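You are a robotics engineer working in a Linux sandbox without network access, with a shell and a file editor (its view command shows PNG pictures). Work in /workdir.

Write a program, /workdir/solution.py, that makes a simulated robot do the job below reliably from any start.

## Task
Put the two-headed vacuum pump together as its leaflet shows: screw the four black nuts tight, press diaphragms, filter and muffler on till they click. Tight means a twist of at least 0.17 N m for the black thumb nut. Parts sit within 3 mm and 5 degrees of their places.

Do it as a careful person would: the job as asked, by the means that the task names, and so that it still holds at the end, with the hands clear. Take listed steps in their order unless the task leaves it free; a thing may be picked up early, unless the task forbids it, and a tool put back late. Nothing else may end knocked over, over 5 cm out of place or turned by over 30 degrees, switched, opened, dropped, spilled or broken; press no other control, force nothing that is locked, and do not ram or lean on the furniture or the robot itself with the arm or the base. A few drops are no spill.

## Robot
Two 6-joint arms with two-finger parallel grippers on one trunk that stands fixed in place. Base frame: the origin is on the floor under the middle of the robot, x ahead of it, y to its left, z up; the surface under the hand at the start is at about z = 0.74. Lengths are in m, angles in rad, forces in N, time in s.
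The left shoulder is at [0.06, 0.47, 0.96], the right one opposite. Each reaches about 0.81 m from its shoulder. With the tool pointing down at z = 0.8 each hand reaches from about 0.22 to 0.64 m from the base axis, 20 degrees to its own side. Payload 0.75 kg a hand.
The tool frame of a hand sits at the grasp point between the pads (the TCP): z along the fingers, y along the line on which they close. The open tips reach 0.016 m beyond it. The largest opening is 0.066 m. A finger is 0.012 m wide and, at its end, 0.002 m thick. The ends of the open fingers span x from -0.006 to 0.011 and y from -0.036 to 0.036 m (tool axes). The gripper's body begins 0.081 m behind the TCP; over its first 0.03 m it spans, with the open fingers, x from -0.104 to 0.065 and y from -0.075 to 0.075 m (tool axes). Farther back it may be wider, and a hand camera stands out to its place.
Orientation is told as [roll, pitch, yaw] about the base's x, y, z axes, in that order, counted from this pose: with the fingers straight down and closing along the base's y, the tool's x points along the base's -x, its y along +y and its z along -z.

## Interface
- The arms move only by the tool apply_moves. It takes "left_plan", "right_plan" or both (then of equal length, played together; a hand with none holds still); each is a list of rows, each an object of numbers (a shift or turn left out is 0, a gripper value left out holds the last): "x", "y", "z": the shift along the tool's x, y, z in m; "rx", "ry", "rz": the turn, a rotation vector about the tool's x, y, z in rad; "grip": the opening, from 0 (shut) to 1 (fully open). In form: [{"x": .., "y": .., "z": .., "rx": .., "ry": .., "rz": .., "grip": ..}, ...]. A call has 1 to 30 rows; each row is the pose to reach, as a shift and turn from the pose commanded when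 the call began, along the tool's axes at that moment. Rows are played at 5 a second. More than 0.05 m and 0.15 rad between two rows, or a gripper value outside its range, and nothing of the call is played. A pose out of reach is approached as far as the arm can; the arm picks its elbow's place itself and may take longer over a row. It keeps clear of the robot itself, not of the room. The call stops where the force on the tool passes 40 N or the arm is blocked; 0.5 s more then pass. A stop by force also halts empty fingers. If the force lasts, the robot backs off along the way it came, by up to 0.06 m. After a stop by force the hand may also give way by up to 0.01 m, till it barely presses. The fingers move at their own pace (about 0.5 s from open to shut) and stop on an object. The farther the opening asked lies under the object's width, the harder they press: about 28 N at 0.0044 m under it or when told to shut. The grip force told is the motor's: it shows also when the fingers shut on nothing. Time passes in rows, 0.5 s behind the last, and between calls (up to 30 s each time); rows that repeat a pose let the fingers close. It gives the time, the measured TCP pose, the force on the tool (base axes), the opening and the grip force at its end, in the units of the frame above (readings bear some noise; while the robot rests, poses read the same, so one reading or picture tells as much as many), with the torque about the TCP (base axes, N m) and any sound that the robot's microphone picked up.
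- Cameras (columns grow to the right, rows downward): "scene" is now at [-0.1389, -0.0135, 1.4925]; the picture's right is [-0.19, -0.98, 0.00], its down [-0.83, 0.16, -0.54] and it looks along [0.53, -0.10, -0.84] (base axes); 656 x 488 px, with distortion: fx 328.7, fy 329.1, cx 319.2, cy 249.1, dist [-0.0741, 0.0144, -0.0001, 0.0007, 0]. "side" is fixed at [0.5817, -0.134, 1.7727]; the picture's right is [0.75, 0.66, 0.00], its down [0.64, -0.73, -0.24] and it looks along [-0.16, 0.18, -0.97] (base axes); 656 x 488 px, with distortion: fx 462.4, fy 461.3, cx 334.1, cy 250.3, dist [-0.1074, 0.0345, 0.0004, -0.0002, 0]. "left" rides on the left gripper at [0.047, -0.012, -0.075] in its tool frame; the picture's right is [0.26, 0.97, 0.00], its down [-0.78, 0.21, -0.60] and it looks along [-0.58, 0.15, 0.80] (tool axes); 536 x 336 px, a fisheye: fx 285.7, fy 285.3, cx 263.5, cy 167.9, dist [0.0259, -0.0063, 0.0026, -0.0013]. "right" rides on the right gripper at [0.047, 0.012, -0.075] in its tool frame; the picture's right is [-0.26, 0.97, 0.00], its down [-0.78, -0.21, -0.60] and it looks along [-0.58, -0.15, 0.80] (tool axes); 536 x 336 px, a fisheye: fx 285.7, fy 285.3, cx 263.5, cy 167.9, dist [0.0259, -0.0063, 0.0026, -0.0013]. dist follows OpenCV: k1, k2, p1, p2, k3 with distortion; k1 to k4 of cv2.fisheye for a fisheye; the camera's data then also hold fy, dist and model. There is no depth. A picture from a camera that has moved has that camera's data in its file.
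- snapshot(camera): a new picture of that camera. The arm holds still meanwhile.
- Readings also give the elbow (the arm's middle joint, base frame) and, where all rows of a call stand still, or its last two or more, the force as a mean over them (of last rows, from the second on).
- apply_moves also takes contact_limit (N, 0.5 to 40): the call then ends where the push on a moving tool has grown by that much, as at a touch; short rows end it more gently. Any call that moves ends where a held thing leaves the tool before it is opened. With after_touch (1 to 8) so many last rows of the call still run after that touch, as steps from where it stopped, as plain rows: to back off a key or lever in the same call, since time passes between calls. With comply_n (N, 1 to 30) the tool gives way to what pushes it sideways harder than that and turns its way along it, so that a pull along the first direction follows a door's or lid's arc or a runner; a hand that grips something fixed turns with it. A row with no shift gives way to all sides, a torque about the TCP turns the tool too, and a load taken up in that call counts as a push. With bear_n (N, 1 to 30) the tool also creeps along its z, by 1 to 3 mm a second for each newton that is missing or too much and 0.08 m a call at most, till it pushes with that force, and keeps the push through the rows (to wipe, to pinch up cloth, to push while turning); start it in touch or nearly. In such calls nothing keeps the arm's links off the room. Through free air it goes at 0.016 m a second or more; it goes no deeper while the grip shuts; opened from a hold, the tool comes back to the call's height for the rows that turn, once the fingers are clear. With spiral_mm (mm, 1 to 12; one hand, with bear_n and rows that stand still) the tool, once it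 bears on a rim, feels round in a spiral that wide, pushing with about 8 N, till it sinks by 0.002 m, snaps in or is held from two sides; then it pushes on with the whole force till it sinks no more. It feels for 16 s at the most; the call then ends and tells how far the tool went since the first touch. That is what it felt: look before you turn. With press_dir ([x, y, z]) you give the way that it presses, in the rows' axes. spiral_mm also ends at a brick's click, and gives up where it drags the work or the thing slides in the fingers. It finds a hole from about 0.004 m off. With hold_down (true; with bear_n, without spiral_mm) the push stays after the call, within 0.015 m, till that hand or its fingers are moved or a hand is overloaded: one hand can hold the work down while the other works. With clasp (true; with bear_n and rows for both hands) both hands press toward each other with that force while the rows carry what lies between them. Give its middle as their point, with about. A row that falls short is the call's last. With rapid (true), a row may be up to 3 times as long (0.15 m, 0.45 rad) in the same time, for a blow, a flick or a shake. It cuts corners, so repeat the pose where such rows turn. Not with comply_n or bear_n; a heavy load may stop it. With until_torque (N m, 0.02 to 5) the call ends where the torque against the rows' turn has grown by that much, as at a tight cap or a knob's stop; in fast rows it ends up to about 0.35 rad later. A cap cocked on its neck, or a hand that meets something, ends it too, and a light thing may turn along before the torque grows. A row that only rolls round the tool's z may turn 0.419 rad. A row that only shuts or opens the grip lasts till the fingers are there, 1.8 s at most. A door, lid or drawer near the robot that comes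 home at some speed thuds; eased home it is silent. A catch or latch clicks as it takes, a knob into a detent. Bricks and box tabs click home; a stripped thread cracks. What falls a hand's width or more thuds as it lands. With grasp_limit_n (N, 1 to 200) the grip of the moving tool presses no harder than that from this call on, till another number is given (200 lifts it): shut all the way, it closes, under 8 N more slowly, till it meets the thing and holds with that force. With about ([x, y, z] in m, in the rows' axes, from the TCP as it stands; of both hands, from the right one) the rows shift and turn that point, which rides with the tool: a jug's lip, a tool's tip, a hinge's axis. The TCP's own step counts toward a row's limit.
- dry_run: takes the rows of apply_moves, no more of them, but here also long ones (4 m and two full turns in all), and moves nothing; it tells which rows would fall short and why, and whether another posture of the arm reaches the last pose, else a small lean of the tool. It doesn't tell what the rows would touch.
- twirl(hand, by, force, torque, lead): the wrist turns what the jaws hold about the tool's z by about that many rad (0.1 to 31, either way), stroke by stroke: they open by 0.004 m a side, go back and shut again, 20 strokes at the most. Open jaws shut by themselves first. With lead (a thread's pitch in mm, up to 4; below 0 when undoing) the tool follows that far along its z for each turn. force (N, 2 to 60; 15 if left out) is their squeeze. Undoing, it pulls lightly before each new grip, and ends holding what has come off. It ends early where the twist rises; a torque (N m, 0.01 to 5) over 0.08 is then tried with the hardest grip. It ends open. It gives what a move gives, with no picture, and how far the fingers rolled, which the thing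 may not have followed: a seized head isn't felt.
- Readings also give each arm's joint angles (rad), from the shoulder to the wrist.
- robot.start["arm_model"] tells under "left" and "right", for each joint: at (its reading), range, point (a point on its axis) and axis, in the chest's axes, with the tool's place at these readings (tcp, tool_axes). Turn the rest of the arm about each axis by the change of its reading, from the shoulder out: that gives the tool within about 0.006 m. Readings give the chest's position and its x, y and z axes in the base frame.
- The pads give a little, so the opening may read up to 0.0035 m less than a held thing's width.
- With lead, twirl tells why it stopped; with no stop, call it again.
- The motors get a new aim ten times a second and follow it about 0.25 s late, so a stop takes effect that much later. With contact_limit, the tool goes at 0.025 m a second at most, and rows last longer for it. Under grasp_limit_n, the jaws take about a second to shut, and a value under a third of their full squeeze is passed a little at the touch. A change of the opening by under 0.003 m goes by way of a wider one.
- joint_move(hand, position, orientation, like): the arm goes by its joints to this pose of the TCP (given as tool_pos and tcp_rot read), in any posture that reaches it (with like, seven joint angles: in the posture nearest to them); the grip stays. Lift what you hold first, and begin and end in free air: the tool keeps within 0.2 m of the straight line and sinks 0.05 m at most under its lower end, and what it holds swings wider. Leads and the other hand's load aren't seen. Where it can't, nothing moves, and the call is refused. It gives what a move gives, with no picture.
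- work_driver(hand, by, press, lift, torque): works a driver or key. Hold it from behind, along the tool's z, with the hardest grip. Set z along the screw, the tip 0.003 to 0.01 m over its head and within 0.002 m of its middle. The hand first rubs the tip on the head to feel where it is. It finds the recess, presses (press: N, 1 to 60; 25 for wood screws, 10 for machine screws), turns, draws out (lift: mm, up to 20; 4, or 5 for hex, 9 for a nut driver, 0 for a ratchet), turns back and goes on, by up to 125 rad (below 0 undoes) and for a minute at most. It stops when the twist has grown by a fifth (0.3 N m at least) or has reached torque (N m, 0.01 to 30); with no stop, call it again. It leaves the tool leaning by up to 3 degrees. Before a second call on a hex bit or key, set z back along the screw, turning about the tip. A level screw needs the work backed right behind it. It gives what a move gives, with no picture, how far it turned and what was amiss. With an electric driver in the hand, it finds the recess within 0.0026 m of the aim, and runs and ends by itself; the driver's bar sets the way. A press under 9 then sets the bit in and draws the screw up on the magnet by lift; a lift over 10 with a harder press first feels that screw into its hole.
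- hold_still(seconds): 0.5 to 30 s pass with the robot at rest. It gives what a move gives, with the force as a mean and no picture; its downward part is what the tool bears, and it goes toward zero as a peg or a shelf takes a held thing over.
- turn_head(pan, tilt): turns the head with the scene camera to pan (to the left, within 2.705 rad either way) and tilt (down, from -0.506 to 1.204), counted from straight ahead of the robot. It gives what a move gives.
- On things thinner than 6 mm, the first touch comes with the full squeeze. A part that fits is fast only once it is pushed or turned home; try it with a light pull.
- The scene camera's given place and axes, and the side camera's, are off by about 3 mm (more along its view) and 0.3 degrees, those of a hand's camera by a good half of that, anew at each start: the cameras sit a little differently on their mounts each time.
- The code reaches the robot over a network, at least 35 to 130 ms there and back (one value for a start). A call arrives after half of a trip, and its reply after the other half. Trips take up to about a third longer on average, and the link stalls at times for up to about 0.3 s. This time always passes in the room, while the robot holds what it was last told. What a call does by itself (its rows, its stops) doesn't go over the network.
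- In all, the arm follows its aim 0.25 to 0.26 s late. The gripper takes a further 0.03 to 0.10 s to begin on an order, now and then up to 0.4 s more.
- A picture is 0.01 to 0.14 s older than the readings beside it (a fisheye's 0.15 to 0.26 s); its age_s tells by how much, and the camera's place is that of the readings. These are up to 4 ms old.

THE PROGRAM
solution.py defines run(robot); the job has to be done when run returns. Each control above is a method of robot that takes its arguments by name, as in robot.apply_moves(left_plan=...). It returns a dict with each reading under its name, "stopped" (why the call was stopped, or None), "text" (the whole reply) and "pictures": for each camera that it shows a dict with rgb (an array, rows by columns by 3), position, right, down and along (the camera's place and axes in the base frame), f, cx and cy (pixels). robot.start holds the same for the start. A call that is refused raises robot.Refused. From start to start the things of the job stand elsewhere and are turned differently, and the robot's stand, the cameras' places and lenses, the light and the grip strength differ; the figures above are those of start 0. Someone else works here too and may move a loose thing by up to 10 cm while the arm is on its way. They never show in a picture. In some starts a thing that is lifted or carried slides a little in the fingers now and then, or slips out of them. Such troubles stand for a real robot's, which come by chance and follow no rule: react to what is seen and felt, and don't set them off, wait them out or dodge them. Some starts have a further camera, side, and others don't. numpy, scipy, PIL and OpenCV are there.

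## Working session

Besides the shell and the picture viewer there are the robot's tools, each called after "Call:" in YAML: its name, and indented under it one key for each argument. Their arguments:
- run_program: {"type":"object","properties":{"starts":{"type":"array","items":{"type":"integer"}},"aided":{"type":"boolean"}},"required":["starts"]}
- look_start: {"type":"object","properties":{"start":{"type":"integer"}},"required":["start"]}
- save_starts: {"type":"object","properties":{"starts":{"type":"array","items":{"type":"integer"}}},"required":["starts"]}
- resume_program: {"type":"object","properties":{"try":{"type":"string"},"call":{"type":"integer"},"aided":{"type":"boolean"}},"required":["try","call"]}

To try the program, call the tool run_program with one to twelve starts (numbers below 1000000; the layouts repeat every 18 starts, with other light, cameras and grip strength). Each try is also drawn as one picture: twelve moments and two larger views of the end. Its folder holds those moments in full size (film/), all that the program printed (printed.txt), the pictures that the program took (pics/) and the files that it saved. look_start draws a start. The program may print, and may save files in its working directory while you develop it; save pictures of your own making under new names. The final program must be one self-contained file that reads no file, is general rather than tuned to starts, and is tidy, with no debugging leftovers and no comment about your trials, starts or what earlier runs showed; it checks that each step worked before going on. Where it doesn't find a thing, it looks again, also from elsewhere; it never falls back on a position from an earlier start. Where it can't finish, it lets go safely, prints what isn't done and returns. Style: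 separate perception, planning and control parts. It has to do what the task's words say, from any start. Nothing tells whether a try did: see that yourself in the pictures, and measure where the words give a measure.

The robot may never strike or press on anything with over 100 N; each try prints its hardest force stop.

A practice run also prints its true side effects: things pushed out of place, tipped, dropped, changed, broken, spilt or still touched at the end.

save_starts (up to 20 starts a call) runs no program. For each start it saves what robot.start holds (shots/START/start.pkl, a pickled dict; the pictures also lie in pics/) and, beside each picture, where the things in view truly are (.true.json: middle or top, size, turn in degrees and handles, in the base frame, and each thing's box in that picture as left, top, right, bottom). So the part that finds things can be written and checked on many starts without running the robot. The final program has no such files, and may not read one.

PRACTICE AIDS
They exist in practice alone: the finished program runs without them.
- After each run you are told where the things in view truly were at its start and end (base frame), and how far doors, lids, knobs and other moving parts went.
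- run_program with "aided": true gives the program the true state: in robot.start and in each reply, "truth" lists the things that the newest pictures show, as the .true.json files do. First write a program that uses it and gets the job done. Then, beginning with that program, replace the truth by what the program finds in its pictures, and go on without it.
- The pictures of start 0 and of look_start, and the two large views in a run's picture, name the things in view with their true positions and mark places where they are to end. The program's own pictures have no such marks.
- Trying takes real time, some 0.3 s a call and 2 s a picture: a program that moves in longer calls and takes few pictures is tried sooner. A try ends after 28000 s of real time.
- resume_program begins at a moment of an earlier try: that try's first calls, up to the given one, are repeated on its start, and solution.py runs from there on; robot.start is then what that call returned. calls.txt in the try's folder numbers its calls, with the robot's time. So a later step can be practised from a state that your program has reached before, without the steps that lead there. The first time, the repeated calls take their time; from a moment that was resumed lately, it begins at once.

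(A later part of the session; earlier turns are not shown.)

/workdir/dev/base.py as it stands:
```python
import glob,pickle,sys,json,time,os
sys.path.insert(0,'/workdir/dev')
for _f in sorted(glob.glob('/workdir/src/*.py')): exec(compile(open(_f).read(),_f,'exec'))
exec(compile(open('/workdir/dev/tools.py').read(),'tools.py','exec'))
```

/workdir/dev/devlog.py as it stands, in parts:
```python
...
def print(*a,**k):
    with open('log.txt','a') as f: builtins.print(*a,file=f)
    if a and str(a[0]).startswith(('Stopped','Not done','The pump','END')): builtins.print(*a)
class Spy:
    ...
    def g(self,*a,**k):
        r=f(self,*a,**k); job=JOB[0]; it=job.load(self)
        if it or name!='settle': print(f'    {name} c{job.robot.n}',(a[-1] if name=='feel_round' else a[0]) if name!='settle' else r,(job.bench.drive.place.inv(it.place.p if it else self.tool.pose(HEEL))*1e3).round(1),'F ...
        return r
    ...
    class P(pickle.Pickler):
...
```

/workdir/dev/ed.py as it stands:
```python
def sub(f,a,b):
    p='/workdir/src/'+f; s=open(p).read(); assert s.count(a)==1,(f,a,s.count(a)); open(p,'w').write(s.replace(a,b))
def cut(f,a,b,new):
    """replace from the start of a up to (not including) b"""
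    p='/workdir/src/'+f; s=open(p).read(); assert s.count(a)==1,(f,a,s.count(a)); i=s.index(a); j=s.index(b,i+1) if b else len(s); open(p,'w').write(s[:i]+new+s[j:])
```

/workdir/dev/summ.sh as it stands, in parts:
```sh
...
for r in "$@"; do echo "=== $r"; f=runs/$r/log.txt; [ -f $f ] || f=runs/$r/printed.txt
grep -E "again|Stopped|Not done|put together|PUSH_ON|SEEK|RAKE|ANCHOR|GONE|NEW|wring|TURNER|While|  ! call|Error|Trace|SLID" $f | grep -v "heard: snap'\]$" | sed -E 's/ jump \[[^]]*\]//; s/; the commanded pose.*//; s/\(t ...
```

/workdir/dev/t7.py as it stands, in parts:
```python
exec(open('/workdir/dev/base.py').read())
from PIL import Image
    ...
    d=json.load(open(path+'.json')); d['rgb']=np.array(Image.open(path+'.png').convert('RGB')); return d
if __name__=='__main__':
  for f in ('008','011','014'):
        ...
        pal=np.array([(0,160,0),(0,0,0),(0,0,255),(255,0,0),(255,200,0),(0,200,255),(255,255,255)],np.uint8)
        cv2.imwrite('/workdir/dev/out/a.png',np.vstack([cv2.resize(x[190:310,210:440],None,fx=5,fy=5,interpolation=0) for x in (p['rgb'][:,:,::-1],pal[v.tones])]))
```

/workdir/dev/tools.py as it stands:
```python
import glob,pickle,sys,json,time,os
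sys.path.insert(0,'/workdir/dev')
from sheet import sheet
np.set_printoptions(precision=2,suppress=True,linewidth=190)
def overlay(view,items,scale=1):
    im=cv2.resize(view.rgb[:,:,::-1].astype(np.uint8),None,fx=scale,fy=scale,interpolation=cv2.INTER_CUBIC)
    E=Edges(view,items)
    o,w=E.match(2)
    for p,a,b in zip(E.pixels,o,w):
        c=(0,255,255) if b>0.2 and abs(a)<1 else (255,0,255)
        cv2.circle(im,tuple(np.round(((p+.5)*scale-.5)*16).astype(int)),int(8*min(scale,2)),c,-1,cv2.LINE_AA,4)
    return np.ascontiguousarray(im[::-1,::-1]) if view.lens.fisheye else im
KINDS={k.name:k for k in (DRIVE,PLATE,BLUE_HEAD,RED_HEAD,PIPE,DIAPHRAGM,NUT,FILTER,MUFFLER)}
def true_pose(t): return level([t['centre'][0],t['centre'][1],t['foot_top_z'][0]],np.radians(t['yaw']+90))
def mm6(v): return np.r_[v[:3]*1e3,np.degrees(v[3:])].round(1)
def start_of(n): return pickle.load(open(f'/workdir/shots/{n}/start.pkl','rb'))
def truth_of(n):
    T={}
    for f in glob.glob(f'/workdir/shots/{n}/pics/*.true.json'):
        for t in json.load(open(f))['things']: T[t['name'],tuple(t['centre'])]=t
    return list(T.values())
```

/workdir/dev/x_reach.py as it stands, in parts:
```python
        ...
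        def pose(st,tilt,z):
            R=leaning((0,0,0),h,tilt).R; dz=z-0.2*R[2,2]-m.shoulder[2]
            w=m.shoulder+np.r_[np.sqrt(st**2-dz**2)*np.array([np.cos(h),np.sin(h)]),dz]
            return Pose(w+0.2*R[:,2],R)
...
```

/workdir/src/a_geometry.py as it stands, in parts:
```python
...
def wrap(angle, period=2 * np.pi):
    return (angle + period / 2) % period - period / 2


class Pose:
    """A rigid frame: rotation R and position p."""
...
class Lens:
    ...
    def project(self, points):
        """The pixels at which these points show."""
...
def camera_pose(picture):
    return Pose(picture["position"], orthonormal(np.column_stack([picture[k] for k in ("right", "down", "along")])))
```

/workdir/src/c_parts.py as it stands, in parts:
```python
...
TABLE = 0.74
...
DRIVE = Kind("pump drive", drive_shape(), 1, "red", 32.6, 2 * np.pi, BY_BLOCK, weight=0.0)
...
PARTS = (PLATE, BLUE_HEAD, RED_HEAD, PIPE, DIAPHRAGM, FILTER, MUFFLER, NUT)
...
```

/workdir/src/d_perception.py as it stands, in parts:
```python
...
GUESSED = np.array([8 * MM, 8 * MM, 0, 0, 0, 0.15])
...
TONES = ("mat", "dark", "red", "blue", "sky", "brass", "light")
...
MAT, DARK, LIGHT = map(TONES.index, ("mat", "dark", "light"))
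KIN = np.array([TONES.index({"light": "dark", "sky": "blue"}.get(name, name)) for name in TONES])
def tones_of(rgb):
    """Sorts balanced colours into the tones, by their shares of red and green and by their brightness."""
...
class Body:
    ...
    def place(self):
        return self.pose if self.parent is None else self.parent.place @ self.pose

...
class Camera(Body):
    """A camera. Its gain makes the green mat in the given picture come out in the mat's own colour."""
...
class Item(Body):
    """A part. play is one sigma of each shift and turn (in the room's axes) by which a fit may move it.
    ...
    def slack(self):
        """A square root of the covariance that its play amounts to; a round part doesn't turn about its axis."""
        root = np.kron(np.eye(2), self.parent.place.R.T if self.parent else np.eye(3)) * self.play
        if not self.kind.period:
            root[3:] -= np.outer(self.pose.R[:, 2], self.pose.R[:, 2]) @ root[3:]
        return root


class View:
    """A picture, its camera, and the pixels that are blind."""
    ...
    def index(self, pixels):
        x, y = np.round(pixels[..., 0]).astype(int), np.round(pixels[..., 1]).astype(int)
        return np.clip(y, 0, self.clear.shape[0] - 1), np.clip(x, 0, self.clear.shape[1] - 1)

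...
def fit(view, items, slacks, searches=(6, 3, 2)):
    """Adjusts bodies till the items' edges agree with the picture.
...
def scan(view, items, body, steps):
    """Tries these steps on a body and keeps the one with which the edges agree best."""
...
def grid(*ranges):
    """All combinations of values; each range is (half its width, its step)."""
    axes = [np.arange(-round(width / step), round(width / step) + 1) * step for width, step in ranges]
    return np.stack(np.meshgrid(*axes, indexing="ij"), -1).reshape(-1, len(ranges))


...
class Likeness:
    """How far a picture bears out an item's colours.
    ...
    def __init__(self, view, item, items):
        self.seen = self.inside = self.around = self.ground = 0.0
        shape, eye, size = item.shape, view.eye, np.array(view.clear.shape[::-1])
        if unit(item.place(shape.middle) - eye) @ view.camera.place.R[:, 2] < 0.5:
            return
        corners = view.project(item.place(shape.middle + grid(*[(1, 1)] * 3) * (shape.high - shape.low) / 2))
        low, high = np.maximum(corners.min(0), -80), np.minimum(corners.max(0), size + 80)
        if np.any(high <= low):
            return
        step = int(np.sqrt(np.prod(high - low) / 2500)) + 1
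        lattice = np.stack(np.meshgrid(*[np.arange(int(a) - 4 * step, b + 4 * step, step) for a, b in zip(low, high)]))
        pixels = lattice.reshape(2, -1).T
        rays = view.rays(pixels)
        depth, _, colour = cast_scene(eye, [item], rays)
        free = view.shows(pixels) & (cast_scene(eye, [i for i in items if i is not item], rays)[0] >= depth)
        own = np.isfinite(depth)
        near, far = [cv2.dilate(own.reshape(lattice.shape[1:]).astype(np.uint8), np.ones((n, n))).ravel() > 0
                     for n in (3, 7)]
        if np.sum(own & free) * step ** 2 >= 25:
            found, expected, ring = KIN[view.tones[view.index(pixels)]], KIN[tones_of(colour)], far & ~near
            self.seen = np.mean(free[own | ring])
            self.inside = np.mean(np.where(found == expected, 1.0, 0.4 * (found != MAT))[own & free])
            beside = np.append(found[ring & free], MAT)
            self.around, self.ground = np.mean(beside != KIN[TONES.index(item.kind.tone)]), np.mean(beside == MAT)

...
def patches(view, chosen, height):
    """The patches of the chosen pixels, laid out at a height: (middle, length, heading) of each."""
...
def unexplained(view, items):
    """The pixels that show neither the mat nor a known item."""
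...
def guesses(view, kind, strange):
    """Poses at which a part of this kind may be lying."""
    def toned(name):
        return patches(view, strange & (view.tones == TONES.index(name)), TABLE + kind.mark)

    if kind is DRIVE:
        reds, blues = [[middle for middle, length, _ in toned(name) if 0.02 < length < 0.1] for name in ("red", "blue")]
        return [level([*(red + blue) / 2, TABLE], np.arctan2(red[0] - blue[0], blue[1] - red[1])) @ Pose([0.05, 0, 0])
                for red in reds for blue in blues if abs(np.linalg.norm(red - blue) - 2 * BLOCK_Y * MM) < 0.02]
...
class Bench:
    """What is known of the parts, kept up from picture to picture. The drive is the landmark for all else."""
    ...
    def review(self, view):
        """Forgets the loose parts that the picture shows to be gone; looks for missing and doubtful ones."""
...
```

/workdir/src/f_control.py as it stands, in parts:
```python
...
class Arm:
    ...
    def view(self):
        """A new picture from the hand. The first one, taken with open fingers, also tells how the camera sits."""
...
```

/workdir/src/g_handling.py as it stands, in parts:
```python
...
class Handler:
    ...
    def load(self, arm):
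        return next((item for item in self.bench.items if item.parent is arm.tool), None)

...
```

```bash
cd /workdir && grep -E "CHECKPOINT|again|! call.*stopped" runs/031_start54/log.txt | grep -v "secure\|screw" | sed -E 's/cpu[0-9]+ wall[0-9]+ //; s/\(the readings.*//' | cut -c4-150; grep -A75 "link pipe: the link pipe is no longer" runs/031_start54/log.txt | sed -E 's/ jump \[[^]]*\]//' | cut -c1-200 | tail -58
```

```text
CHECKPOINT 20 t36.8 left diaphragm: pump diaphragm from [678. 145.] L cost 9 tilt 36 hold 0 to [550.  44. 802.]
CHECKPOINT 46 t71.5 right diaphragm: pump drive from [550. -26.] L cost 3 tilt 20 hold 0 to [520. -11. 740.]
! call 58 t=89.0 stopped in row 5 (left hand): the force on the tool passed its limit at 40 N 
! call 59 t=90.6 stopped in row 5 (left hand): the force on the tool passed its limit at 40 N 
CHECKPOINT 64 t95.9 right diaphragm: pump diaphragm from [671. -94.] R cost 17 tilt 40 hold 0 to [529. -81. 802.]
CHECKPOINT 94 t148.3 right valve plate: valve plate from [ 548. -185.] R cost 2 tilt 12 hold 0 to [529. -81. 806.]
CHECKPOINT 119 t176.5 left valve plate: valve plate from [585. 179.] L cost 3 tilt 16 hold 0 to [519.  60. 806.]
CHECKPOINT 148 t211.4 red head: red pump head from [459. 223.] L cost 9 tilt 8 hold 0 to [355. -20. 740.]
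CHECKPOINT 170 t238.1 red head: red pump head from [355. -22.] R cost 2 tilt 12 hold 0 to [529. -81. 816.]
CHECKPOINT 196 t270.4 blue head: blue pump head from [ 510. -283.] R cost 10 tilt 8 hold 0 to [355. -20. 740.]
CHECKPOINT 220 t300.0 blue head: blue pump head from [354. -20.] L cost 3 tilt 20 hold 0 to [519.  60. 816.]
CHECKPOINT 247 t334.5 far left nut: black thumb nut from [459. 144.] L cost 3 tilt 20 hold 0 to [559.  62. 828.]
CHECKPOINT 272 t369.3 near left nut: black thumb nut from [376.  69.] L cost 1 tilt 8 hold 0 to [480.  57. 828.]
CHECKPOINT 295 t394.2 far right nut: black thumb nut from [ 435. -156.] R cost 3 tilt 20 hold 0 to [569. -78. 828.]
CHECKPOINT 322 t425.9 near right nut: black thumb nut from [ 371. -105.] R cost 1 tilt 8 hold 0 to [489. -83. 828.]
CHECKPOINT 349 t454.2 link pipe: pump drive from [524. -11.] L cost 6 tilt 32 hold 0 to [550. -66. 740.]
! call 361 t=485.9 stopped in row 5 (left hand): the force on the tool passed its limit at 40 N 
! call 362 t=487.5 stopped in row 6 (left hand): the force on the tool passed its limit at 40 N 
! call 363 t=489.1 stopped in row 6 (left hand): the force on the tool passed its limit at 40 N 
CHECKPOINT 367 t493.2 link pipe: link pipe from [452. -20.] L cost 33 tilt 28 hold 2 to [370.   0. 740.]
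CHECKPOINT 390 t526.8 link pipe: link pipe from [370.  -0.] R cost 7 tilt 32 hold 0 to [528. -16. 828.]
k pipe: the link pipe is no longer where it was; trying again.
CHECKPOINT 402 t549.3 link pipe: link pipe from [356.  -2.] R cost 6 tilt 32 hold 0 to [528. -16. 828.]
k pipe: the link pipe does not go on; trying again.
CHECKPOINT 476 t674.4 link pipe: link pipe from [361.  -1.] L cost 14 tilt 8 hold 0 to [370.   0. 740.]
CHECKPOINT 498 t733.2 link pipe: link pipe from [370.  -2.] R cost 7 tilt 32 hold 0 to [529. -16. 828.]
CHECKPOINT 552 t825.3 inlet filter: inlet filter from [ 659. -212.] R cost 9 tilt 36 hold 0 to [523.  70. 830.]
CHECKPOINT 601 t899.6 exhaust muffler: exhaust muffler from [672. 226.] L cost 9 tilt 24 hold 0 to [370.   0. 740.]
CHECKPOINT 621 t931.1 exhaust muffler: exhaust muffler from [372.  -2.] R cost 0 tilt 8 hold 0 to [ 535. -102.  830.]
    press c443 3 [  5.4   0.2 101.2] F [9. 6. 1.]
    feel_round c444 0.0015 [  2.3  -1.2 101.9] F [14.  9.  1.]
    feel_round c445 0.003 [  0.7  -2.3 101.8] F [-13. -11.  -2.]
    press c446 0 [  0.8  -1.6 102.8] F [-4. -4. -3.]
 look v0448 t621.3 r B0.75 head69:0.7 pipe127:0.7 | grip [12.2  0.4 25.4] at [  0.6   0.7  99.7   0.8   0.6 179.7] TRUE [ 2.  3. 98.] yaw 1 tilt 1 h27
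 look v0450 t622.9 r B0.74 head63:0.7 pipe127:0.6 | grip [12.2  0.4 25.3] at [  1.3   1.1  97.1  -0.1   0.1 179.8] TRUE [ 2.  3. 96.] yaw 1 tilt 1 h27
    settle c451 True [-0.  -0.1 97. ] F [ 6.  3. -5.]
    press c453 3 [  5.   -0.5 100.7] F [6. 5. 0.]
    feel_round c454 0.0015 [  2.7  -2.3 101.6] F [14. 10.  1.]
    feel_round c455 0.003 [  1.6  -1.4 104.2] F [13.  9.  2.]
    press c456 0 [  2.8  -0.5 106.8] F [-4. -4. -3.]
 look v0458 t642.3 r B0.75 head81:0.7 pipe127:0.6 | grip [12.2  0.5 25.3] at [   1.5    0.6  103.9   -0.3   -0.5 -180. ] TRUE [  3.   3. 103.] yaw 1 tilt 1 h27
 look v0460 t643.9 r B0.77 head63:0.7 nut26:0.2 pipe124:0.7 | grip [12.2  0.6 25.3] at [  1.8   0.2  97.2  -0.2   0.  179.5] TRUE [ 3.  2. 96.] yaw 1 tilt 1 h27
    settle c461 True [-0.4 -0.3 98.1] F [ 2.  2. -6.]
    press c463 3 [ 3.8 -1.3 98.7] F [-7. -5. -3.]
    feel_round c464 0.0015 [ 1.6 -2.2 97.7] F [17. 12.  0.]
    feel_round c465 0.003 [  1.5  -1.6 100.5] F [2. 2. 0.]
    press c466 0 [  2.6  -0.7 104.4] F [-3. -3. -2.]
link pipe: the link pipe does not go on; trying again.
 look v0471 t668.6 r B0.62 driv129:0.6 pipe122:0.7 | grip [12.3  0.5 25.5] at [-173.1   26.    10.9   -0.4   -0.2 -173.8] TRUE [-171.   27.   10.] yaw 7 tilt 2 h27
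    press c473 0.0 [-168.8   31.3    0.1] F [-0. -2.  8.]
 look v0476 t674.4 r B0.55 driv188:0.5
== CHECKPOINT 476 t674.4 cpu114 wall1090 link pipe: link pipe from [361.  -1.] L cost 14 tilt 8 hold 0 to [370.   0. 740.]
 look v0481 t718.0 l B0.69 driv132:0.6
 look v0483 t719.6 l B0.61 driv82:0.5
 look v0485 t720.9 l B0.62 driv60:0.5
 look v0489 t724.4 l B0.62 driv97:0.6 pipe104:0.9 | grip [ 5.5 -0.1 23.7] at [-166.    35.4   15.6   -0.     0.1 -174.1] TRUE [-166.   33.   14.] yaw 7 tilt 0 h26
 look v0493 t727.3 l B0.74 pipe104:0.9 | grip [ 5.5 -0.2 23.7] at [-157.    28.8   15.2    0.3   -0.4  175.5] TRUE [-158.   26.   14.] yaw -4 tilt 0 h26
    press c495 0.0 [-156.4   27.8    0.9] F [-7. 10.  6.]
 look v0498 t733.2 l B0.73 
== CHECKPOINT 498 t733.2 cpu116 wall1140 link pipe: link pipe from [370.  -2.] R cost 7 tilt 32 hold 0 to [529. -16. 828.]
 look v0504 t747.9 r B0.57 driv130:0.5
 look v0506 t749.5 r B0.66 driv71:0.6
 look v0508 t751.0 r B0.61 driv54:0.5
 look v0511 t753.5 r B0.66 driv92:0.6 pipe124:0.8 | grip [11.8  0.  24.9] at [-156.8   26.1   11.5    0.6    0.8  176. ] TRUE [-157.   26.   11.] yaw -3 tilt 0 h26
 look v0515 t759.4 r B0.76 head93:0.7 pipe124:0.6 | grip [11.7  0.1 24.8] at [ -0.4   0.3 113.    0.2   0.4 180. ] TRUE [  0.   3. 112.] yaw 1 tilt 0 h26
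 look v0517 t761.8 r B0.74 head56:0.7 head26:0.6 nut26:0.5 pipe125:0.7 | grip [11.7  0.2 24.7] at [  0.    0.3  97.3   0.5   0.2 179.8] TRUE [ 1.  2. 96.] yaw 1 tilt 0 h27
    settle c517 True [ 0.   0.3 97.3] F [3. 2. 5.]
    press c519 3 [ 1.8 -0.8 95.9] F [-5. -2. -2.]
    feel_round c520 0.0015 [ 2.6 -2.5 97.9] F [11.  8.  0.]
    feel_round c521 0.003 [ 0.3 -1.9 94.5] F [20. 13.  0.]
    press c522 0 [ 1.7 -1.  98.4] F [21. 14. -1.]
 look v0524 t780.6 r B0.78 plat68:0.7 pipe124:0.6 | grip [11.8  0.3 24.5] at [  -0.8   -0.8  101.7   -0.8   -1.3 -179.9] TRUE [  0.   2. 100.] yaw 1 tilt 1 h27
 look v0526 t782.6 r B0.79 plat68:0.7 pipe127:0.6 | grip [11.8  0.3 24.4] at [   1.6   -0.   101.4    0.4   -0.4 -179.7] TRUE [  2.   2. 100.] yaw 1 tilt 0 h26
    settle c529 False [-1.  -0.8 94.1] F [ 8.  6. -6.]
    press c531 3 [ 0.1 -1.6 90.1] F [14. 11. -1.]
    press c533 1.5 [ 0.5 -1.8 89.3] F [21. 15.  0.]
 look v0536 t793.5 r B0.87 pipe184:0.9 | grip  at [   0.2   -1.1   90.9   -0.3   -3.6 -180. ] TRUE [ 1.  1. 88.] yaw 1 tilt 0 h26
== CHECKPOINT 536 t793.5 cpu122 wall1227 secure link pipe
PUSH_ON link pipe [ 0.   -0.05  0.  ]
 look v0540 t805.3 l B0.70 plat48:0.7 head78:0.6 nut58:0.3 nut41:0.4 pipe152:0.7 | grip  at [ -0.1  -0.9  89.6   0.    2.9 179.7] TRUE [ 1.  1. 88.] yaw 1 tilt 0 h26
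    press c542 4 [ -2.7  56.1 113.7] F [-15.  14.   6.]
 look v0544 t810.5 l B0.76 nut53:0.5 nut40:0.5 pipe155:0.8 | grip  at [ -0.1  -0.5  88.9   0.    2.7 179.6] TRUE [ 0.  1. 88.] yaw 0 tilt 0 h26
PUSH_ON -> True
PUSH_ON link pipe [0.   0.05 0.  ]
 look v0548 t820.0 r B0.79 plat86:0.6 pipe176:0.8 | grip  at [ -0.6  -0.4  88.5  -0.4   1.8 179.6] TRUE [ 0.  1. 88.] yaw 0 tilt 0 h26
    press c550 4 [ -3.5 -57.1 113. ] F [-17. -14.   6.]
 look v0552 t825.3 r B0.82 pipe168:0.8 | grip  at [ -0.6  -0.5  89.1  -0.5   1.5 179.6] TRUE [ 1.  1. 88.] yaw 0 tilt 0 h26
```

```bash
cd /workdir && grep -A32 "CHECKPOINT 390" runs/031_start54/log.txt | sed -E 's/ jump \[[^]]*\]//' | cut -c1-190; echo; for r in runs/031* runs/026*; do echo -n "$r: "; awk '/CHECKPOINT/{if(n>1)printf "%s:%d ",name,n; n=0; name=$7"_"$8"_"$9} /press c[0-9]+ 3 /{n++} END{print ""}' $r/log.txt 2>/dev/null; done
```

```text
== CHECKPOINT 390 t526.8 cpu77 wall848 link pipe: link pipe from [370.  -0.] R cost 7 tilt 32 hold 0 to [528. -16. 828.]
 look v0396 t540.0 r B0.69 driv108:0.7 pipe160:0.0
link pipe: the link pipe is no longer where it was; trying again.
 look v0399 t542.7 r B0.65 driv245:0.6
 overlook v0402 [(' drive', 528.0, -16.0), (' plate', 533.0, -86.0), (' plate', 523.0, 53.0), ('p head', 522.0, 53.0), ('p head', 533.0, -87.0), ('phragm', 523.0, 54.0), ('filter', 658.0, -2
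== CHECKPOINT 402 t549.3 cpu79 wall873 link pipe: link pipe from [356.  -2.] R cost 6 tilt 32 hold 0 to [528. -16. 828.]
 look v0406 t557.3 r B0.49 driv154:0.4
 look v0408 t559.0 r B0.61 driv104:0.6
 look v0415 t565.1 r B0.66 driv71:0.6
 look v0420 t569.6 r B0.60 driv120:0.5 pipe122:0.8 | grip [11.8 -0.1 26. ] at [-166.7   27.2    9.2   -0.6   -0.5 -174. ] TRUE [-168.   26.    9.] yaw 7 tilt 1 h27
 look v0424 t575.2 r B0.85 plat63:0.7 pipe124:0.6 | grip [11.8 -0.  25.9] at [ -1.8   0.6 110.3   0.3   1.1 179.8] TRUE [ -2.   2. 109.] yaw 0 tilt 1 h27
 look v0426 t577.2 r B0.85 pipe124:0.6 | grip [11.8  0.  25.8] at [  0.4   1.6  97.2   0.3   0.  179.9] TRUE [ 1.  3. 96.] yaw 1 tilt 1 h27
    settle c429 False [-0.5 -0.8 95.2] F [-23. -17.   2.]
    press c431 3 [ 3.4  0.9 99.6] F [-8. -7. -0.]
    feel_round c432 0.0015 [  2.9  -1.5 101.6] F [12.  8.  1.]
    feel_round c433 0.003 [  2.9  -1.8 104.9] F [7. 4. 2.]
    press c434 0 [  3.8  -0.7 108.5] F [-1. -1. -2.]
 look v0436 t598.5 r B0.73 pipe126:0.7 | grip [12.   0.3 25.6] at [ -0.7  -0.2  98.5   1.2   1.5 179.7] TRUE [ 0.  2. 96.] yaw 1 tilt 1 h28
 look v0438 t599.9 r B0.72 head58:0.7 pipe126:0.7 | grip [12.1  0.3 25.5] at [  0.4   0.9  96.5   0.1   0.6 179.8] TRUE [ 1.  3. 95.] yaw 1 tilt 1 h27
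    settle c441 True [-0.5  0.4 99.4] F [-8. -4. -5.]
    press c443 3 [  5.4   0.2 101.2] F [9. 6. 1.]
    feel_round c444 0.0015 [  2.3  -1.2 101.9] F [14.  9.  1.]
    feel_round c445 0.003 [  0.7  -2.3 101.8] F [-13. -11.  -2.]
    press c446 0 [  0.8  -1.6 102.8] F [-4. -4. -3.]
 look v0448 t621.3 r B0.75 head69:0.7 pipe127:0.7 | grip [12.2  0.4 25.4] at [  0.6   0.7  99.7   0.8   0.6 179.7] TRUE [ 2.  3. 98.] yaw 1 tilt 1 h27
 look v0450 t622.9 r B0.74 head63:0.7 pipe127:0.6 | grip [12.2  0.4 25.3] at [  1.3   1.1  97.1  -0.1   0.1 179.8] TRUE [ 2.  3. 96.] yaw 1 tilt 1 h27
    settle c451 True [-0.  -0.1 97. ] F [ 6.  3. -5.]
    press c453 3 [  5.   -0.5 100.7] F [6. 5. 0.]
    feel_round c454 0.0015 [  2.7  -2.3 101.6] F [14. 10.  1.]
    feel_round c455 0.003 [  1.6  -1.4 104.2] F [13.  9.  2.]
    press c456 0 [  2.8  -0.5 106.8] F [-4. -4. -3.]
 look v0458 t642.3 r B0.75 head81:0.7 pipe127:0.6 | grip [12.2  0.5 25.3] at [   1.5    0.6  103.9   -0.3   -0.5 -180. ] TRUE [  3.   3. 103.] yaw 1 tilt 1 h27
 look v0460 t643.9 r B0.77 head63:0.7 nut26:0.2 pipe124:0.7 | grip [12.2  0.6 25.3] at [  1.8   0.2  97.2  -0.2   0.  179.5] TRUE [ 3.  2. 96.] yaw 1 tilt 1 h27

runs/031_start54: link_pipe:_link:4 link_pipe:_link:2 inlet_filter:_inlet:3 exhaust_muffler:_exhaust:3 
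runs/031_start55: inlet_filter:_inlet:2 
runs/031_start60: left_valve_plate::2 near_left_nut::2 far_right_nut::2 
runs/031_start63: red_head:_red:3 near_right_nut::2 inlet_filter:_inlet:2 
runs/031_start64: 
runs/031_start66: 
runs/031_start67: blue_head:_blue:3 far_left_nut::2 link_pipe:_link:2 
runs/031_start68: 
runs/031_start70: 
runs/031_start71: 
runs/026_start38: red_head:_red:2 near_right_nut::2 
runs/026_start39: far_left_nut::2 near_left_nut::2 far_right_nut::3 near_right_nut::2 inlet_filter:_inlet:3 
runs/026_start40: far_left_nut::2 
runs/026_start41: right_diaphragm:_pump:2 blue_head:_blue:2 near_left_nut::3 
runs/026_start43: 
runs/026_start44: left_diaphragm:_pump:2 left_valve_plate::2 blue_head:_blue:2 far_right_nut::2 
runs/026_start47: right_valve_plate::2 blue_head:_blue:2 far_left_nut::2 far_right_nut::2 near_right_nut::3 
runs/026_start50: 
```

```bash
cd /workdir
python3 -c "
import json; d=json.load(open('/workdir/shots/1000/pics/000_scene.true.json')); print(d.keys(), d['things'][1])"; cat > dev/t9.py <<'E'
# detector on the head pictures: saved starts (arms in the way) and the runs' first overlooks
exec(open('/workdir/dev/base.py').read())
import re
from multiprocessing import Pool
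cv2.setNumThreads(1)
def pic(path):
    d=json.load(open(path+'.json')); d['rgb']=cv2.imread(path+'.png')[:,:,::-1].copy(); return d
LAY={}
def layout(n):
    n%=18
    if n not in LAY:
        T=[]
        for m in [k for k in list(range(18))+list(range(1000,1080)) if k%18==n]:
            for t in truth_of(m):
                if t['name'] in KINDS and not any(u['name']==t['name'] and np.hypot(*np.subtract(u['centre'],t['centre'])[:2])<.01 for u in T): T.append(t)
        LAY[n]=T
    return LAY[n]
def cases(kind):
    if kind=='shots': return [(n,f'/workdir/shots/{n}/pics/000_scene') for n in list(range(18))+list(range(1000,1080))]
    C={}
    for r in sorted(glob.glob('/workdir/runs/0[2-9]*')):
        f=sorted(glob.glob(r+'/pics/0*_scene.json'))
        if len(f)>1 and int(os.path.basename(f[1])[:3])<12: C[int(r.split('start')[1])]=f[1][:-5]
    return sorted(C.items())
def score(n,b):
    T=layout(n); D=[t for t in T if t['name']=='pump drive'][0]
    if not b.drive: return n,None,[],[]
    off=np.array(D['centre'][:2])-b.drive.pose.p[:2]; left=list(T); false=[]
    for it in b.items:
        c=[t for t in left if t['name']==it.kind.name and np.hypot(*(it.place.p[:2]+off-t['centre'][:2]))<.012 and (not it.kind.period or abs(wrap(it.place.yaw-true_pose(t).yaw,it.kind.period))<.15)]
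        if c: left.remove(c[0])
        else: false.append((it.kind.name[-7:],*((it.place.p[:2]+off)*1e3).round().astype(int).tolist()))
    return n,off,false,[(t['name'][-7:],*(np.array(t['centre'][:2])*1e3).round().astype(int).tolist()) for t in left]
def one(c):
    p=pic(c[1]); v=View(p,Camera(p,camera_pose(p))); b=Bench(); b.review(v); return score(c[0],b)
if __name__=='__main__':
  for kind in sys.argv[1:]:
    with Pool(2) as P: R=P.map(one,cases(kind))
    from collections import Counter
    print(kind,len(R),'no drive',[n for n,o,f,m in R if o is None or np.hypot(*o)>.03])
    print('false',[(n,f) for n,o,f,m in R if f]); print('missed',Counter(x[0] for n,o,f,m in R for x in m))
    if kind=='runs': print([(n,m) for n,o,f,m in R if m])
E
export OMP_NUM_THREADS=1 OPENBLAS_NUM_THREADS=1; time python3 dev/t9.py runs shots
```

```text
dict_keys(['time_s', 'things']) {'name': 'blue pump head', 'centre': [0.58, -0.321, 0.752], 'size': [0.056, 0.1, 0.025], 'yaw': -120.0, 'tilt': 0, 'foot_top_z': [0.74, 0.765], 'box': [388, 206, 417, 237]}
runs 31 no drive [35, 67, 68]
false [(0, [('umb nut', 663, -90)]), (1, [('umb nut', 642, -154)]), (54, [('umb nut', 663, -89)]), (60, [('umb nut', 614, -279)]), (63, [('umb nut', 626, -180)])]
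missed Counter({'aphragm': 13, 'umb nut': 8, ' filter': 6, 'e plate': 1, 'nk pipe': 1})
[(0, [('aphragm', 662, -94), ('umb nut', 425, -155)]), (1, [('aphragm', 650, -146), ('umb nut', 325, -123), (' filter', 616, -333)]), (3, [(' filter', 630, -326)]), (12, [('umb nut', 395, -126), (' filter', 606, -307)]), (13, [('aphragm', 633, -103)]), (27, [('aphragm', 649, -104)]), (28, [('aphragm', 648, -97)]), (34, [('aphragm', 636, 70), ('umb nut', 413, -153), (' filter', 633, -310)]), (41, [('umb nut', 372, -153)]), (50, [('aphragm', 636, -130)]), (52, [('aphragm', 636, 70)]), (54, [('aphragm', 662, -94), ('umb nut', 361, -104)]), (60, [('e plate', 581, -201), ('aphragm', 668, -195), ('umb nut', 368, -106), (' filter', 608, -277)]), (63, [('nk pipe', 394, -23), ('aphragm', 649, -104), ('umb nut', 408, -197), (' filter', 630, -180)]), (64, [('aphragm', 648, -97)]), (70, [('aphragm', 636, 70)])]
shots 98 no drive [4, 6, 8, 14, 15, 17, 1004, 1009, 1011, 1012, 1013, 1016, 1026, 1027, 1037, 1043, 1051, 1052, 1053, 1055, 1058, 1063, 1070, 1071, 1072]
false []
missed Counter({'aphragm': 72, ' filter': 35, 'e plate': 22, 'umb nut': 10, 'muffler': 4})
real	2m6.051s
user	4m1.048s
sys	0m4.387s
```

```bash
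cd /workdir && cat > /tmp/m.py <<'E'
__name__='x'; exec(open('/workdir/dev/t9.py').read())
C=dict(cases('runs')); rows=[]
for n in (35,67,68,60,63,34,1,12):
    p=pic(C[n]); v=View(p,Camera(p,camera_pose(p))); c=v.project(np.array([.53,-.025,.74])).astype(int)
    im=np.clip(p['rgb']*v.camera.gain,0,255).astype(np.uint8)[c[1]-45:c[1]+50,c[0]-105:c[0]+105,::-1]
    im=cv2.resize(im,None,fx=3.5,fy=3.5,interpolation=0); cv2.putText(im,f'{n} {v.camera.gain}',(5,20),0,.6,(0,0,0),2); rows.append(im)
cv2.imwrite('dev/out/a.png',np.vstack([np.hstack(rows[i:i+2]) for i in range(0,8,2)]))
E
python3 /tmp/m.py
```

```text
(no output)
```

View /workdir/dev/out/a.png

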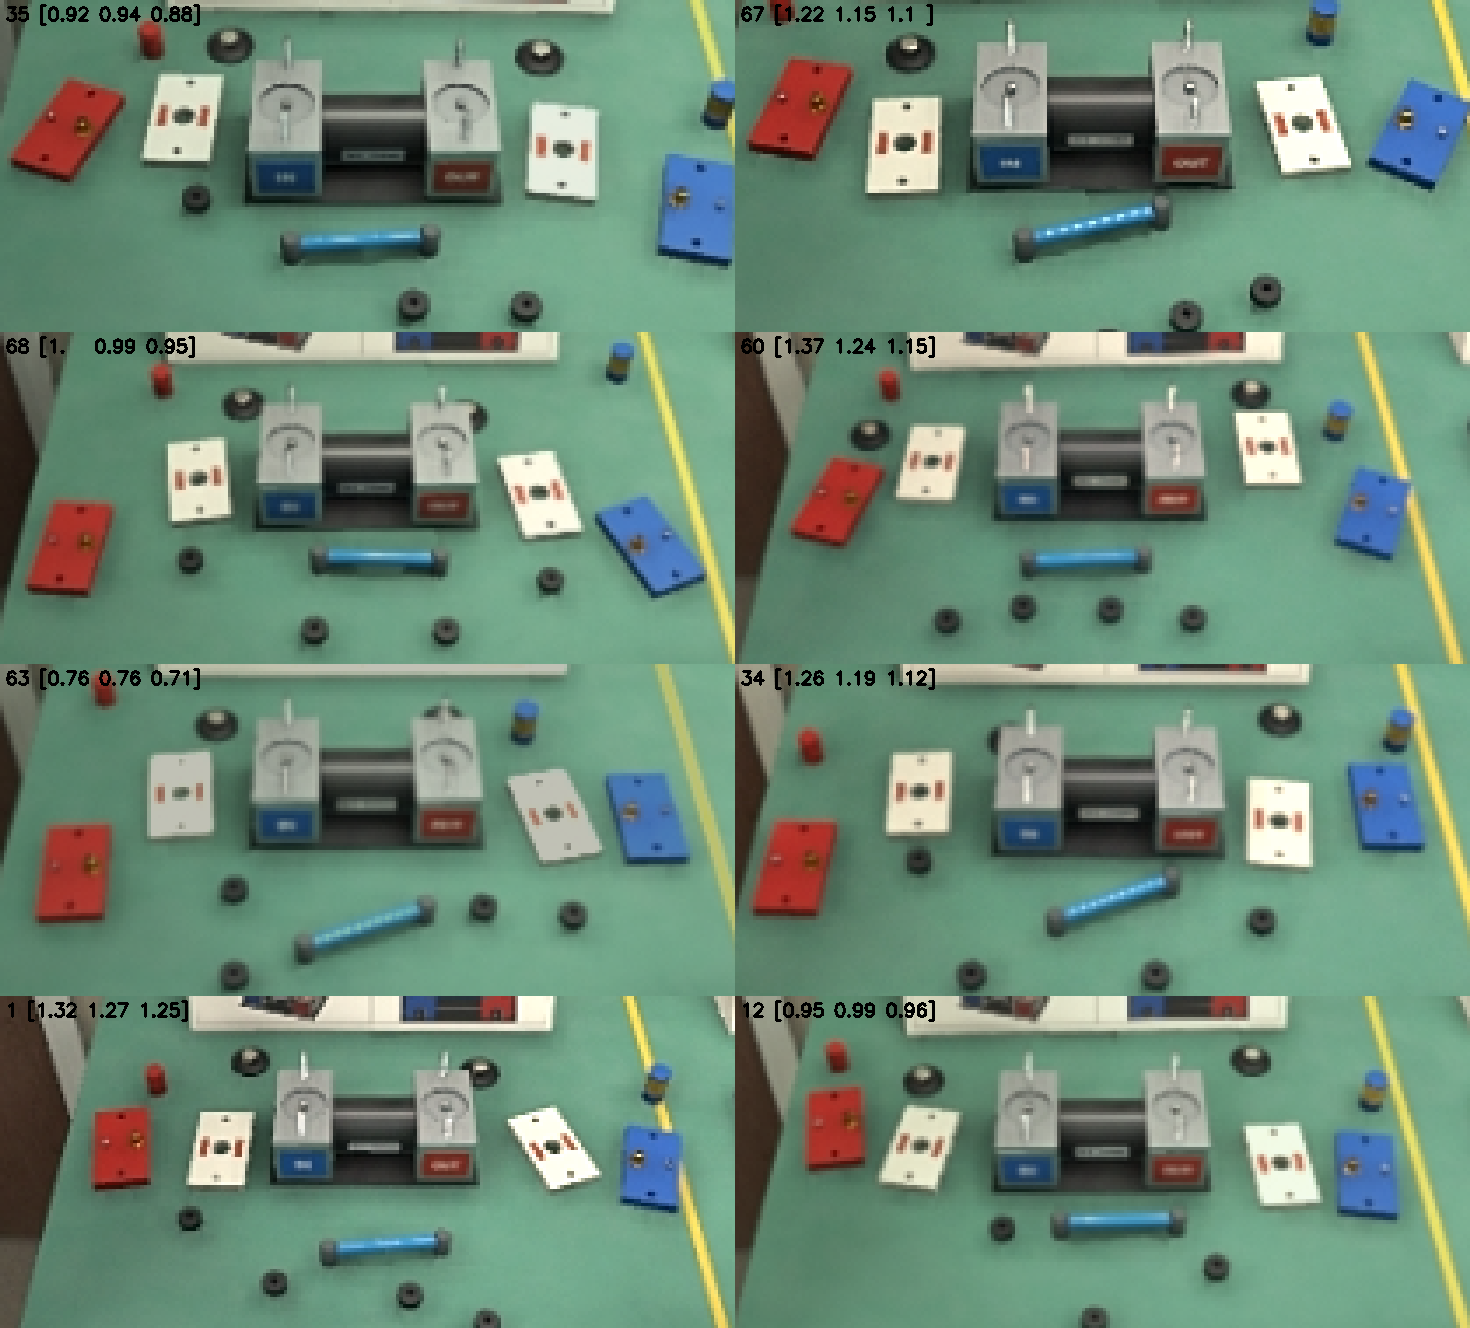

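```bash
cd /workdir && cat > dev/t10.py <<'E'
__name__='x'; exec(open('/workdir/dev/t9.py').read())
rows={}
for n,f in cases('runs'):
    p=pic(f); v=View(p,Camera(p,camera_pose(p))); items=[Item(KINDS[t['name']],true_pose(t)) for t in layout(n)]
    for i in items: i.pose.p[2]=TABLE
    body=v.camera; scan(v,items,body,np.pad(grid((.02,.002),(.02,.002)),((0,0),(0,4)))); fit(v,items,{body:np.diag([.01,.01,0,0,0,.01])})
    d=[i for i in items if i.kind is DRIVE][0]
    for it in items:
        known=[] if it is d else [i for i in items if i is d or (i is not it and PARTS.index(i.kind)<PARTS.index(it.kind))]
        G=guesses(v,it.kind,unexplained(v,known)); g=min(G,key=lambda g:np.linalg.norm(g.p-it.pose.p)+.05*abs(wrap(g.yaw-it.pose.yaw,it.kind.period or 1e-9)),default=Pose())
        c=Item(it.kind,g,GUESSED); m0=Likeness(v,c,known).merit; fit(v,known+[c],{c:c.slack()},(5,3,2,2)); l=Likeness(v,c,known)
        rows.setdefault(it.kind.name,[]).append([n,np.linalg.norm(g.p-it.pose.p)*1e3,np.linalg.norm(c.pose.p-it.pose.p)*1e3,m0,l.seen,l.inside,l.around,l.ground,c.support])
for k,R in rows.items():
    R=np.array(R); print(k,'guess fit m0 seen inside around ground support'); ok=R[:,2]<5; print('  lost',R[~ok][:,:3].round().tolist()); print('  min',R[ok].min(0)[1:],'\n  p10',np.percentile(R[ok],10,0)[1:],'\n  med',np.median(R[ok],0)[1:])
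E
export OMP_NUM_THREADS=1 OPENBLAS_NUM_THREADS=1; time python3 dev/t10.py
```

```text
valve plate guess fit m0 seen inside around ground support
  lost [[60.0, 22.0, 24.0]]
  min [0.16 0.13 0.51 1.   0.92 0.84 0.84 0.82] 
  p10 [0.69 0.28 0.61 1.   0.94 0.88 0.88 0.93] 
  med [1.81 0.77 0.93 1.   0.96 1.   1.   0.96]
blue pump head guess fit m0 seen inside around ground support
  lost []
  min [0.46 0.23 0.88 1.   0.9  0.99 0.8  0.88] 
  p10 [0.94 0.35 0.89 1.   0.92 1.   0.83 0.9 ] 
  med [2.66 1.02 0.91 1.   0.93 1.   0.88 0.92]
red pump head guess fit m0 seen inside around ground support
  lost []
  min [0.77 0.33 0.88 1.   0.89 1.   0.76 0.77] 
  p10 [0.9  0.37 0.89 1.   0.9  1.   0.82 0.83] 
  med [1.78 1.32 0.91 1.   0.92 1.   0.9  0.9 ]
link pipe guess fit m0 seen inside around ground support
  lost []
  min [1.83 0.19 0.63 0.96 0.55 0.96 0.77 0.74] 
  p10 [2.36 0.26 0.77 0.98 0.77 0.97 0.83 0.8 ] 
  med [3.45 0.56 0.8  1.   0.83 1.   0.98 0.84]
pump diaphragm guess fit m0 seen inside around ground support
  lost [[1.0, 9.0, 14.0], [13.0, 115.0, 115.0], [27.0, 85.0, 84.0], [28.0, 181.0, 181.0], [34.0, 171.0, 165.0], [50.0, 18.0, 14.0], [52.0, 172.0, 173.0], [63.0, 81.0, 83.0], [64.0, 203.0, 192.0], [67.0, 131.0, 128.0], [68.0, 106.0, 100.0], [70.0, 159.0, 160.0]]
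  min [0.45 0.39 0.52 0.59 0.75 0.86 0.84 0.85] 
  p10 [1.37 0.69 0.77 0.87 0.84 0.94 0.94 0.96] 
  med [3.   1.39 0.83 0.99 0.92 0.99 0.99 1.  ]
black thumb nut guess fit m0 seen inside around ground support
  lost []
  min [0.04 0.06 0.53 1.   0.56 0.99 0.99 0.76] 
  p10 [1.31 0.44 0.66 1.   0.67 1.   1.   0.82] 
  med [2.55 0.96 0.77 1.   0.78 1.   1.   0.89]
inlet filter guess fit m0 seen inside around ground support
  lost []
  min [0.84 0.44 0.5  0.98 0.54 0.97 0.67 0.82] 
  p10 [1.63 0.78 0.53 1.   0.56 1.   0.69 0.92] 
  med [3.11 1.76 0.64 1.   0.67 1.   0.8  0.96]
exhaust muffler guess fit m0 seen inside around ground support
  lost []
  min [0.19 0.35 0.73 1.   0.74 1.   0.81 0.9 ] 
  p10 [0.42 0.45 0.76 1.   0.78 1.   0.85 0.95] 
  med [1.62 1.63 0.85 1.   0.85 1.   0.93 1.  ]
pump drive guess fit m0 seen inside around ground support
  lost [[35.0, 184.0, 181.0], [67.0, 167.0, 166.0], [68.0, 165.0, 164.0]]
  min [1.41 0.19 0.83 1.   0.84 1.   0.8  0.82] 
  p10 [1.66 0.62 0.86 1.   0.89 1.   0.85 0.84] 
  med [2.21 1.03 0.9  1.   0.92 1.   0.93 0.88]
real	0m42.722s
user	0m41.663s
sys	0m1.048s
```

```bash
cd /workdir && cat > /tmp/e2.py <<'E'
import sys; sys.path.insert(0,'/workdir/dev')
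from ed import *
sub('d_perception.py','''            found, expected, ring = KIN[view.tones[view.index(pixels)]], KIN[tones_of(colour)], far & ~near
''','''            blurred = cv2.GaussianBlur(colour.reshape(*lattice.shape[1:], 3), (0, 0), 1.2 / step).reshape(-1, 3)
            found, ring = KIN[view.tones[view.index(pixels)]], far & ~near
            right = (found == KIN[tones_of(colour)]) | ((found == KIN[tones_of(blurred)]) & (found != MAT))
''')
sub('d_perception.py','''np.mean(np.where(found == expected, 1.0,''','''np.mean(np.where(right, 1.0,''')
sub('d_perception.py','''    def toned(name):
        return patches(view, strange & (view.tones == TONES.index(name)), TABLE + kind.mark)

    if kind is DRIVE:
        reds, blues = [[middle for middle, length, _ in toned(name) if 0.02 < length < 0.1] for name in ("red", "blue")]
''','''    def toned(*names):
        return patches(view, strange & np.isin(view.tones, list(map(TONES.index, names))), TABLE + kind.mark)

    if kind is DRIVE:
        reds, blues = [[middle for middle, length, _ in toned(*names) if 0.02 < length < 0.1]
                       for names in (("red", "brass"), ("blue", "sky"))]
''')
E
python3 /tmp/e2.py; export OMP_NUM_THREADS=1 OPENBLAS_NUM_THREADS=1; python3 dev/t10.py | grep -v "p10"
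```

```text
valve plate guess fit m0 seen inside around ground support
  lost [[60.0, 22.0, 24.0]]
  min [0.16 0.13 0.51 1.   0.94 0.84 0.84 0.82] 
  med [1.81 0.77 0.95 1.   0.98 1.   1.   0.96]
blue pump head guess fit m0 seen inside around ground support
  lost []
  min [0.46 0.23 0.91 1.   0.94 0.99 0.8  0.88] 
  med [2.66 1.02 0.94 1.   0.97 1.   0.88 0.92]
red pump head guess fit m0 seen inside around ground support
  lost []
  min [0.77 0.33 0.92 1.   0.95 1.   0.76 0.77] 
  med [1.78 1.32 0.95 1.   0.98 1.   0.9  0.9 ]
link pipe guess fit m0 seen inside around ground support
  lost []
  min [1.83 0.19 0.63 0.96 0.55 0.96 0.77 0.74] 
  med [3.45 0.56 0.8  1.   0.84 1.   0.98 0.84]
pump diaphragm guess fit m0 seen inside around ground support
  lost [[1.0, 9.0, 14.0], [13.0, 115.0, 115.0], [27.0, 85.0, 84.0], [28.0, 181.0, 181.0], [34.0, 171.0, 165.0], [50.0, 18.0, 14.0], [52.0, 172.0, 173.0], [63.0, 81.0, 83.0], [64.0, 203.0, 192.0], [67.0, 131.0, 128.0], [68.0, 106.0, 100.0], [70.0, 159.0, 160.0]]
  min [0.45 0.39 0.52 0.59 0.75 0.86 0.84 0.85] 
  med [3.   1.39 0.83 0.99 0.92 0.99 0.99 1.  ]
black thumb nut guess fit m0 seen inside around ground support
  lost []
  min [0.04 0.06 0.53 1.   0.56 0.99 0.99 0.76] 
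  med [2.55 0.96 0.77 1.   0.78 1.   1.   0.89]
inlet filter guess fit m0 seen inside around ground support
  lost []
  min [0.84 0.44 0.61 0.98 0.64 0.97 0.67 0.82] 
  med [3.11 1.76 0.75 1.   0.82 1.   0.8  0.96]
exhaust muffler guess fit m0 seen inside around ground support
  lost []
  min [0.19 0.35 0.87 1.   0.91 1.   0.81 0.9 ] 
  med [1.62 1.63 0.96 1.   0.97 1.   0.93 1.  ]
pump drive guess fit m0 seen inside around ground support
  lost []
  min [1.21 0.13 0.87 1.   0.86 1.   0.8  0.83] 
  med [2.16 0.96 0.92 1.   0.94 1.   0.92 0.88]
```

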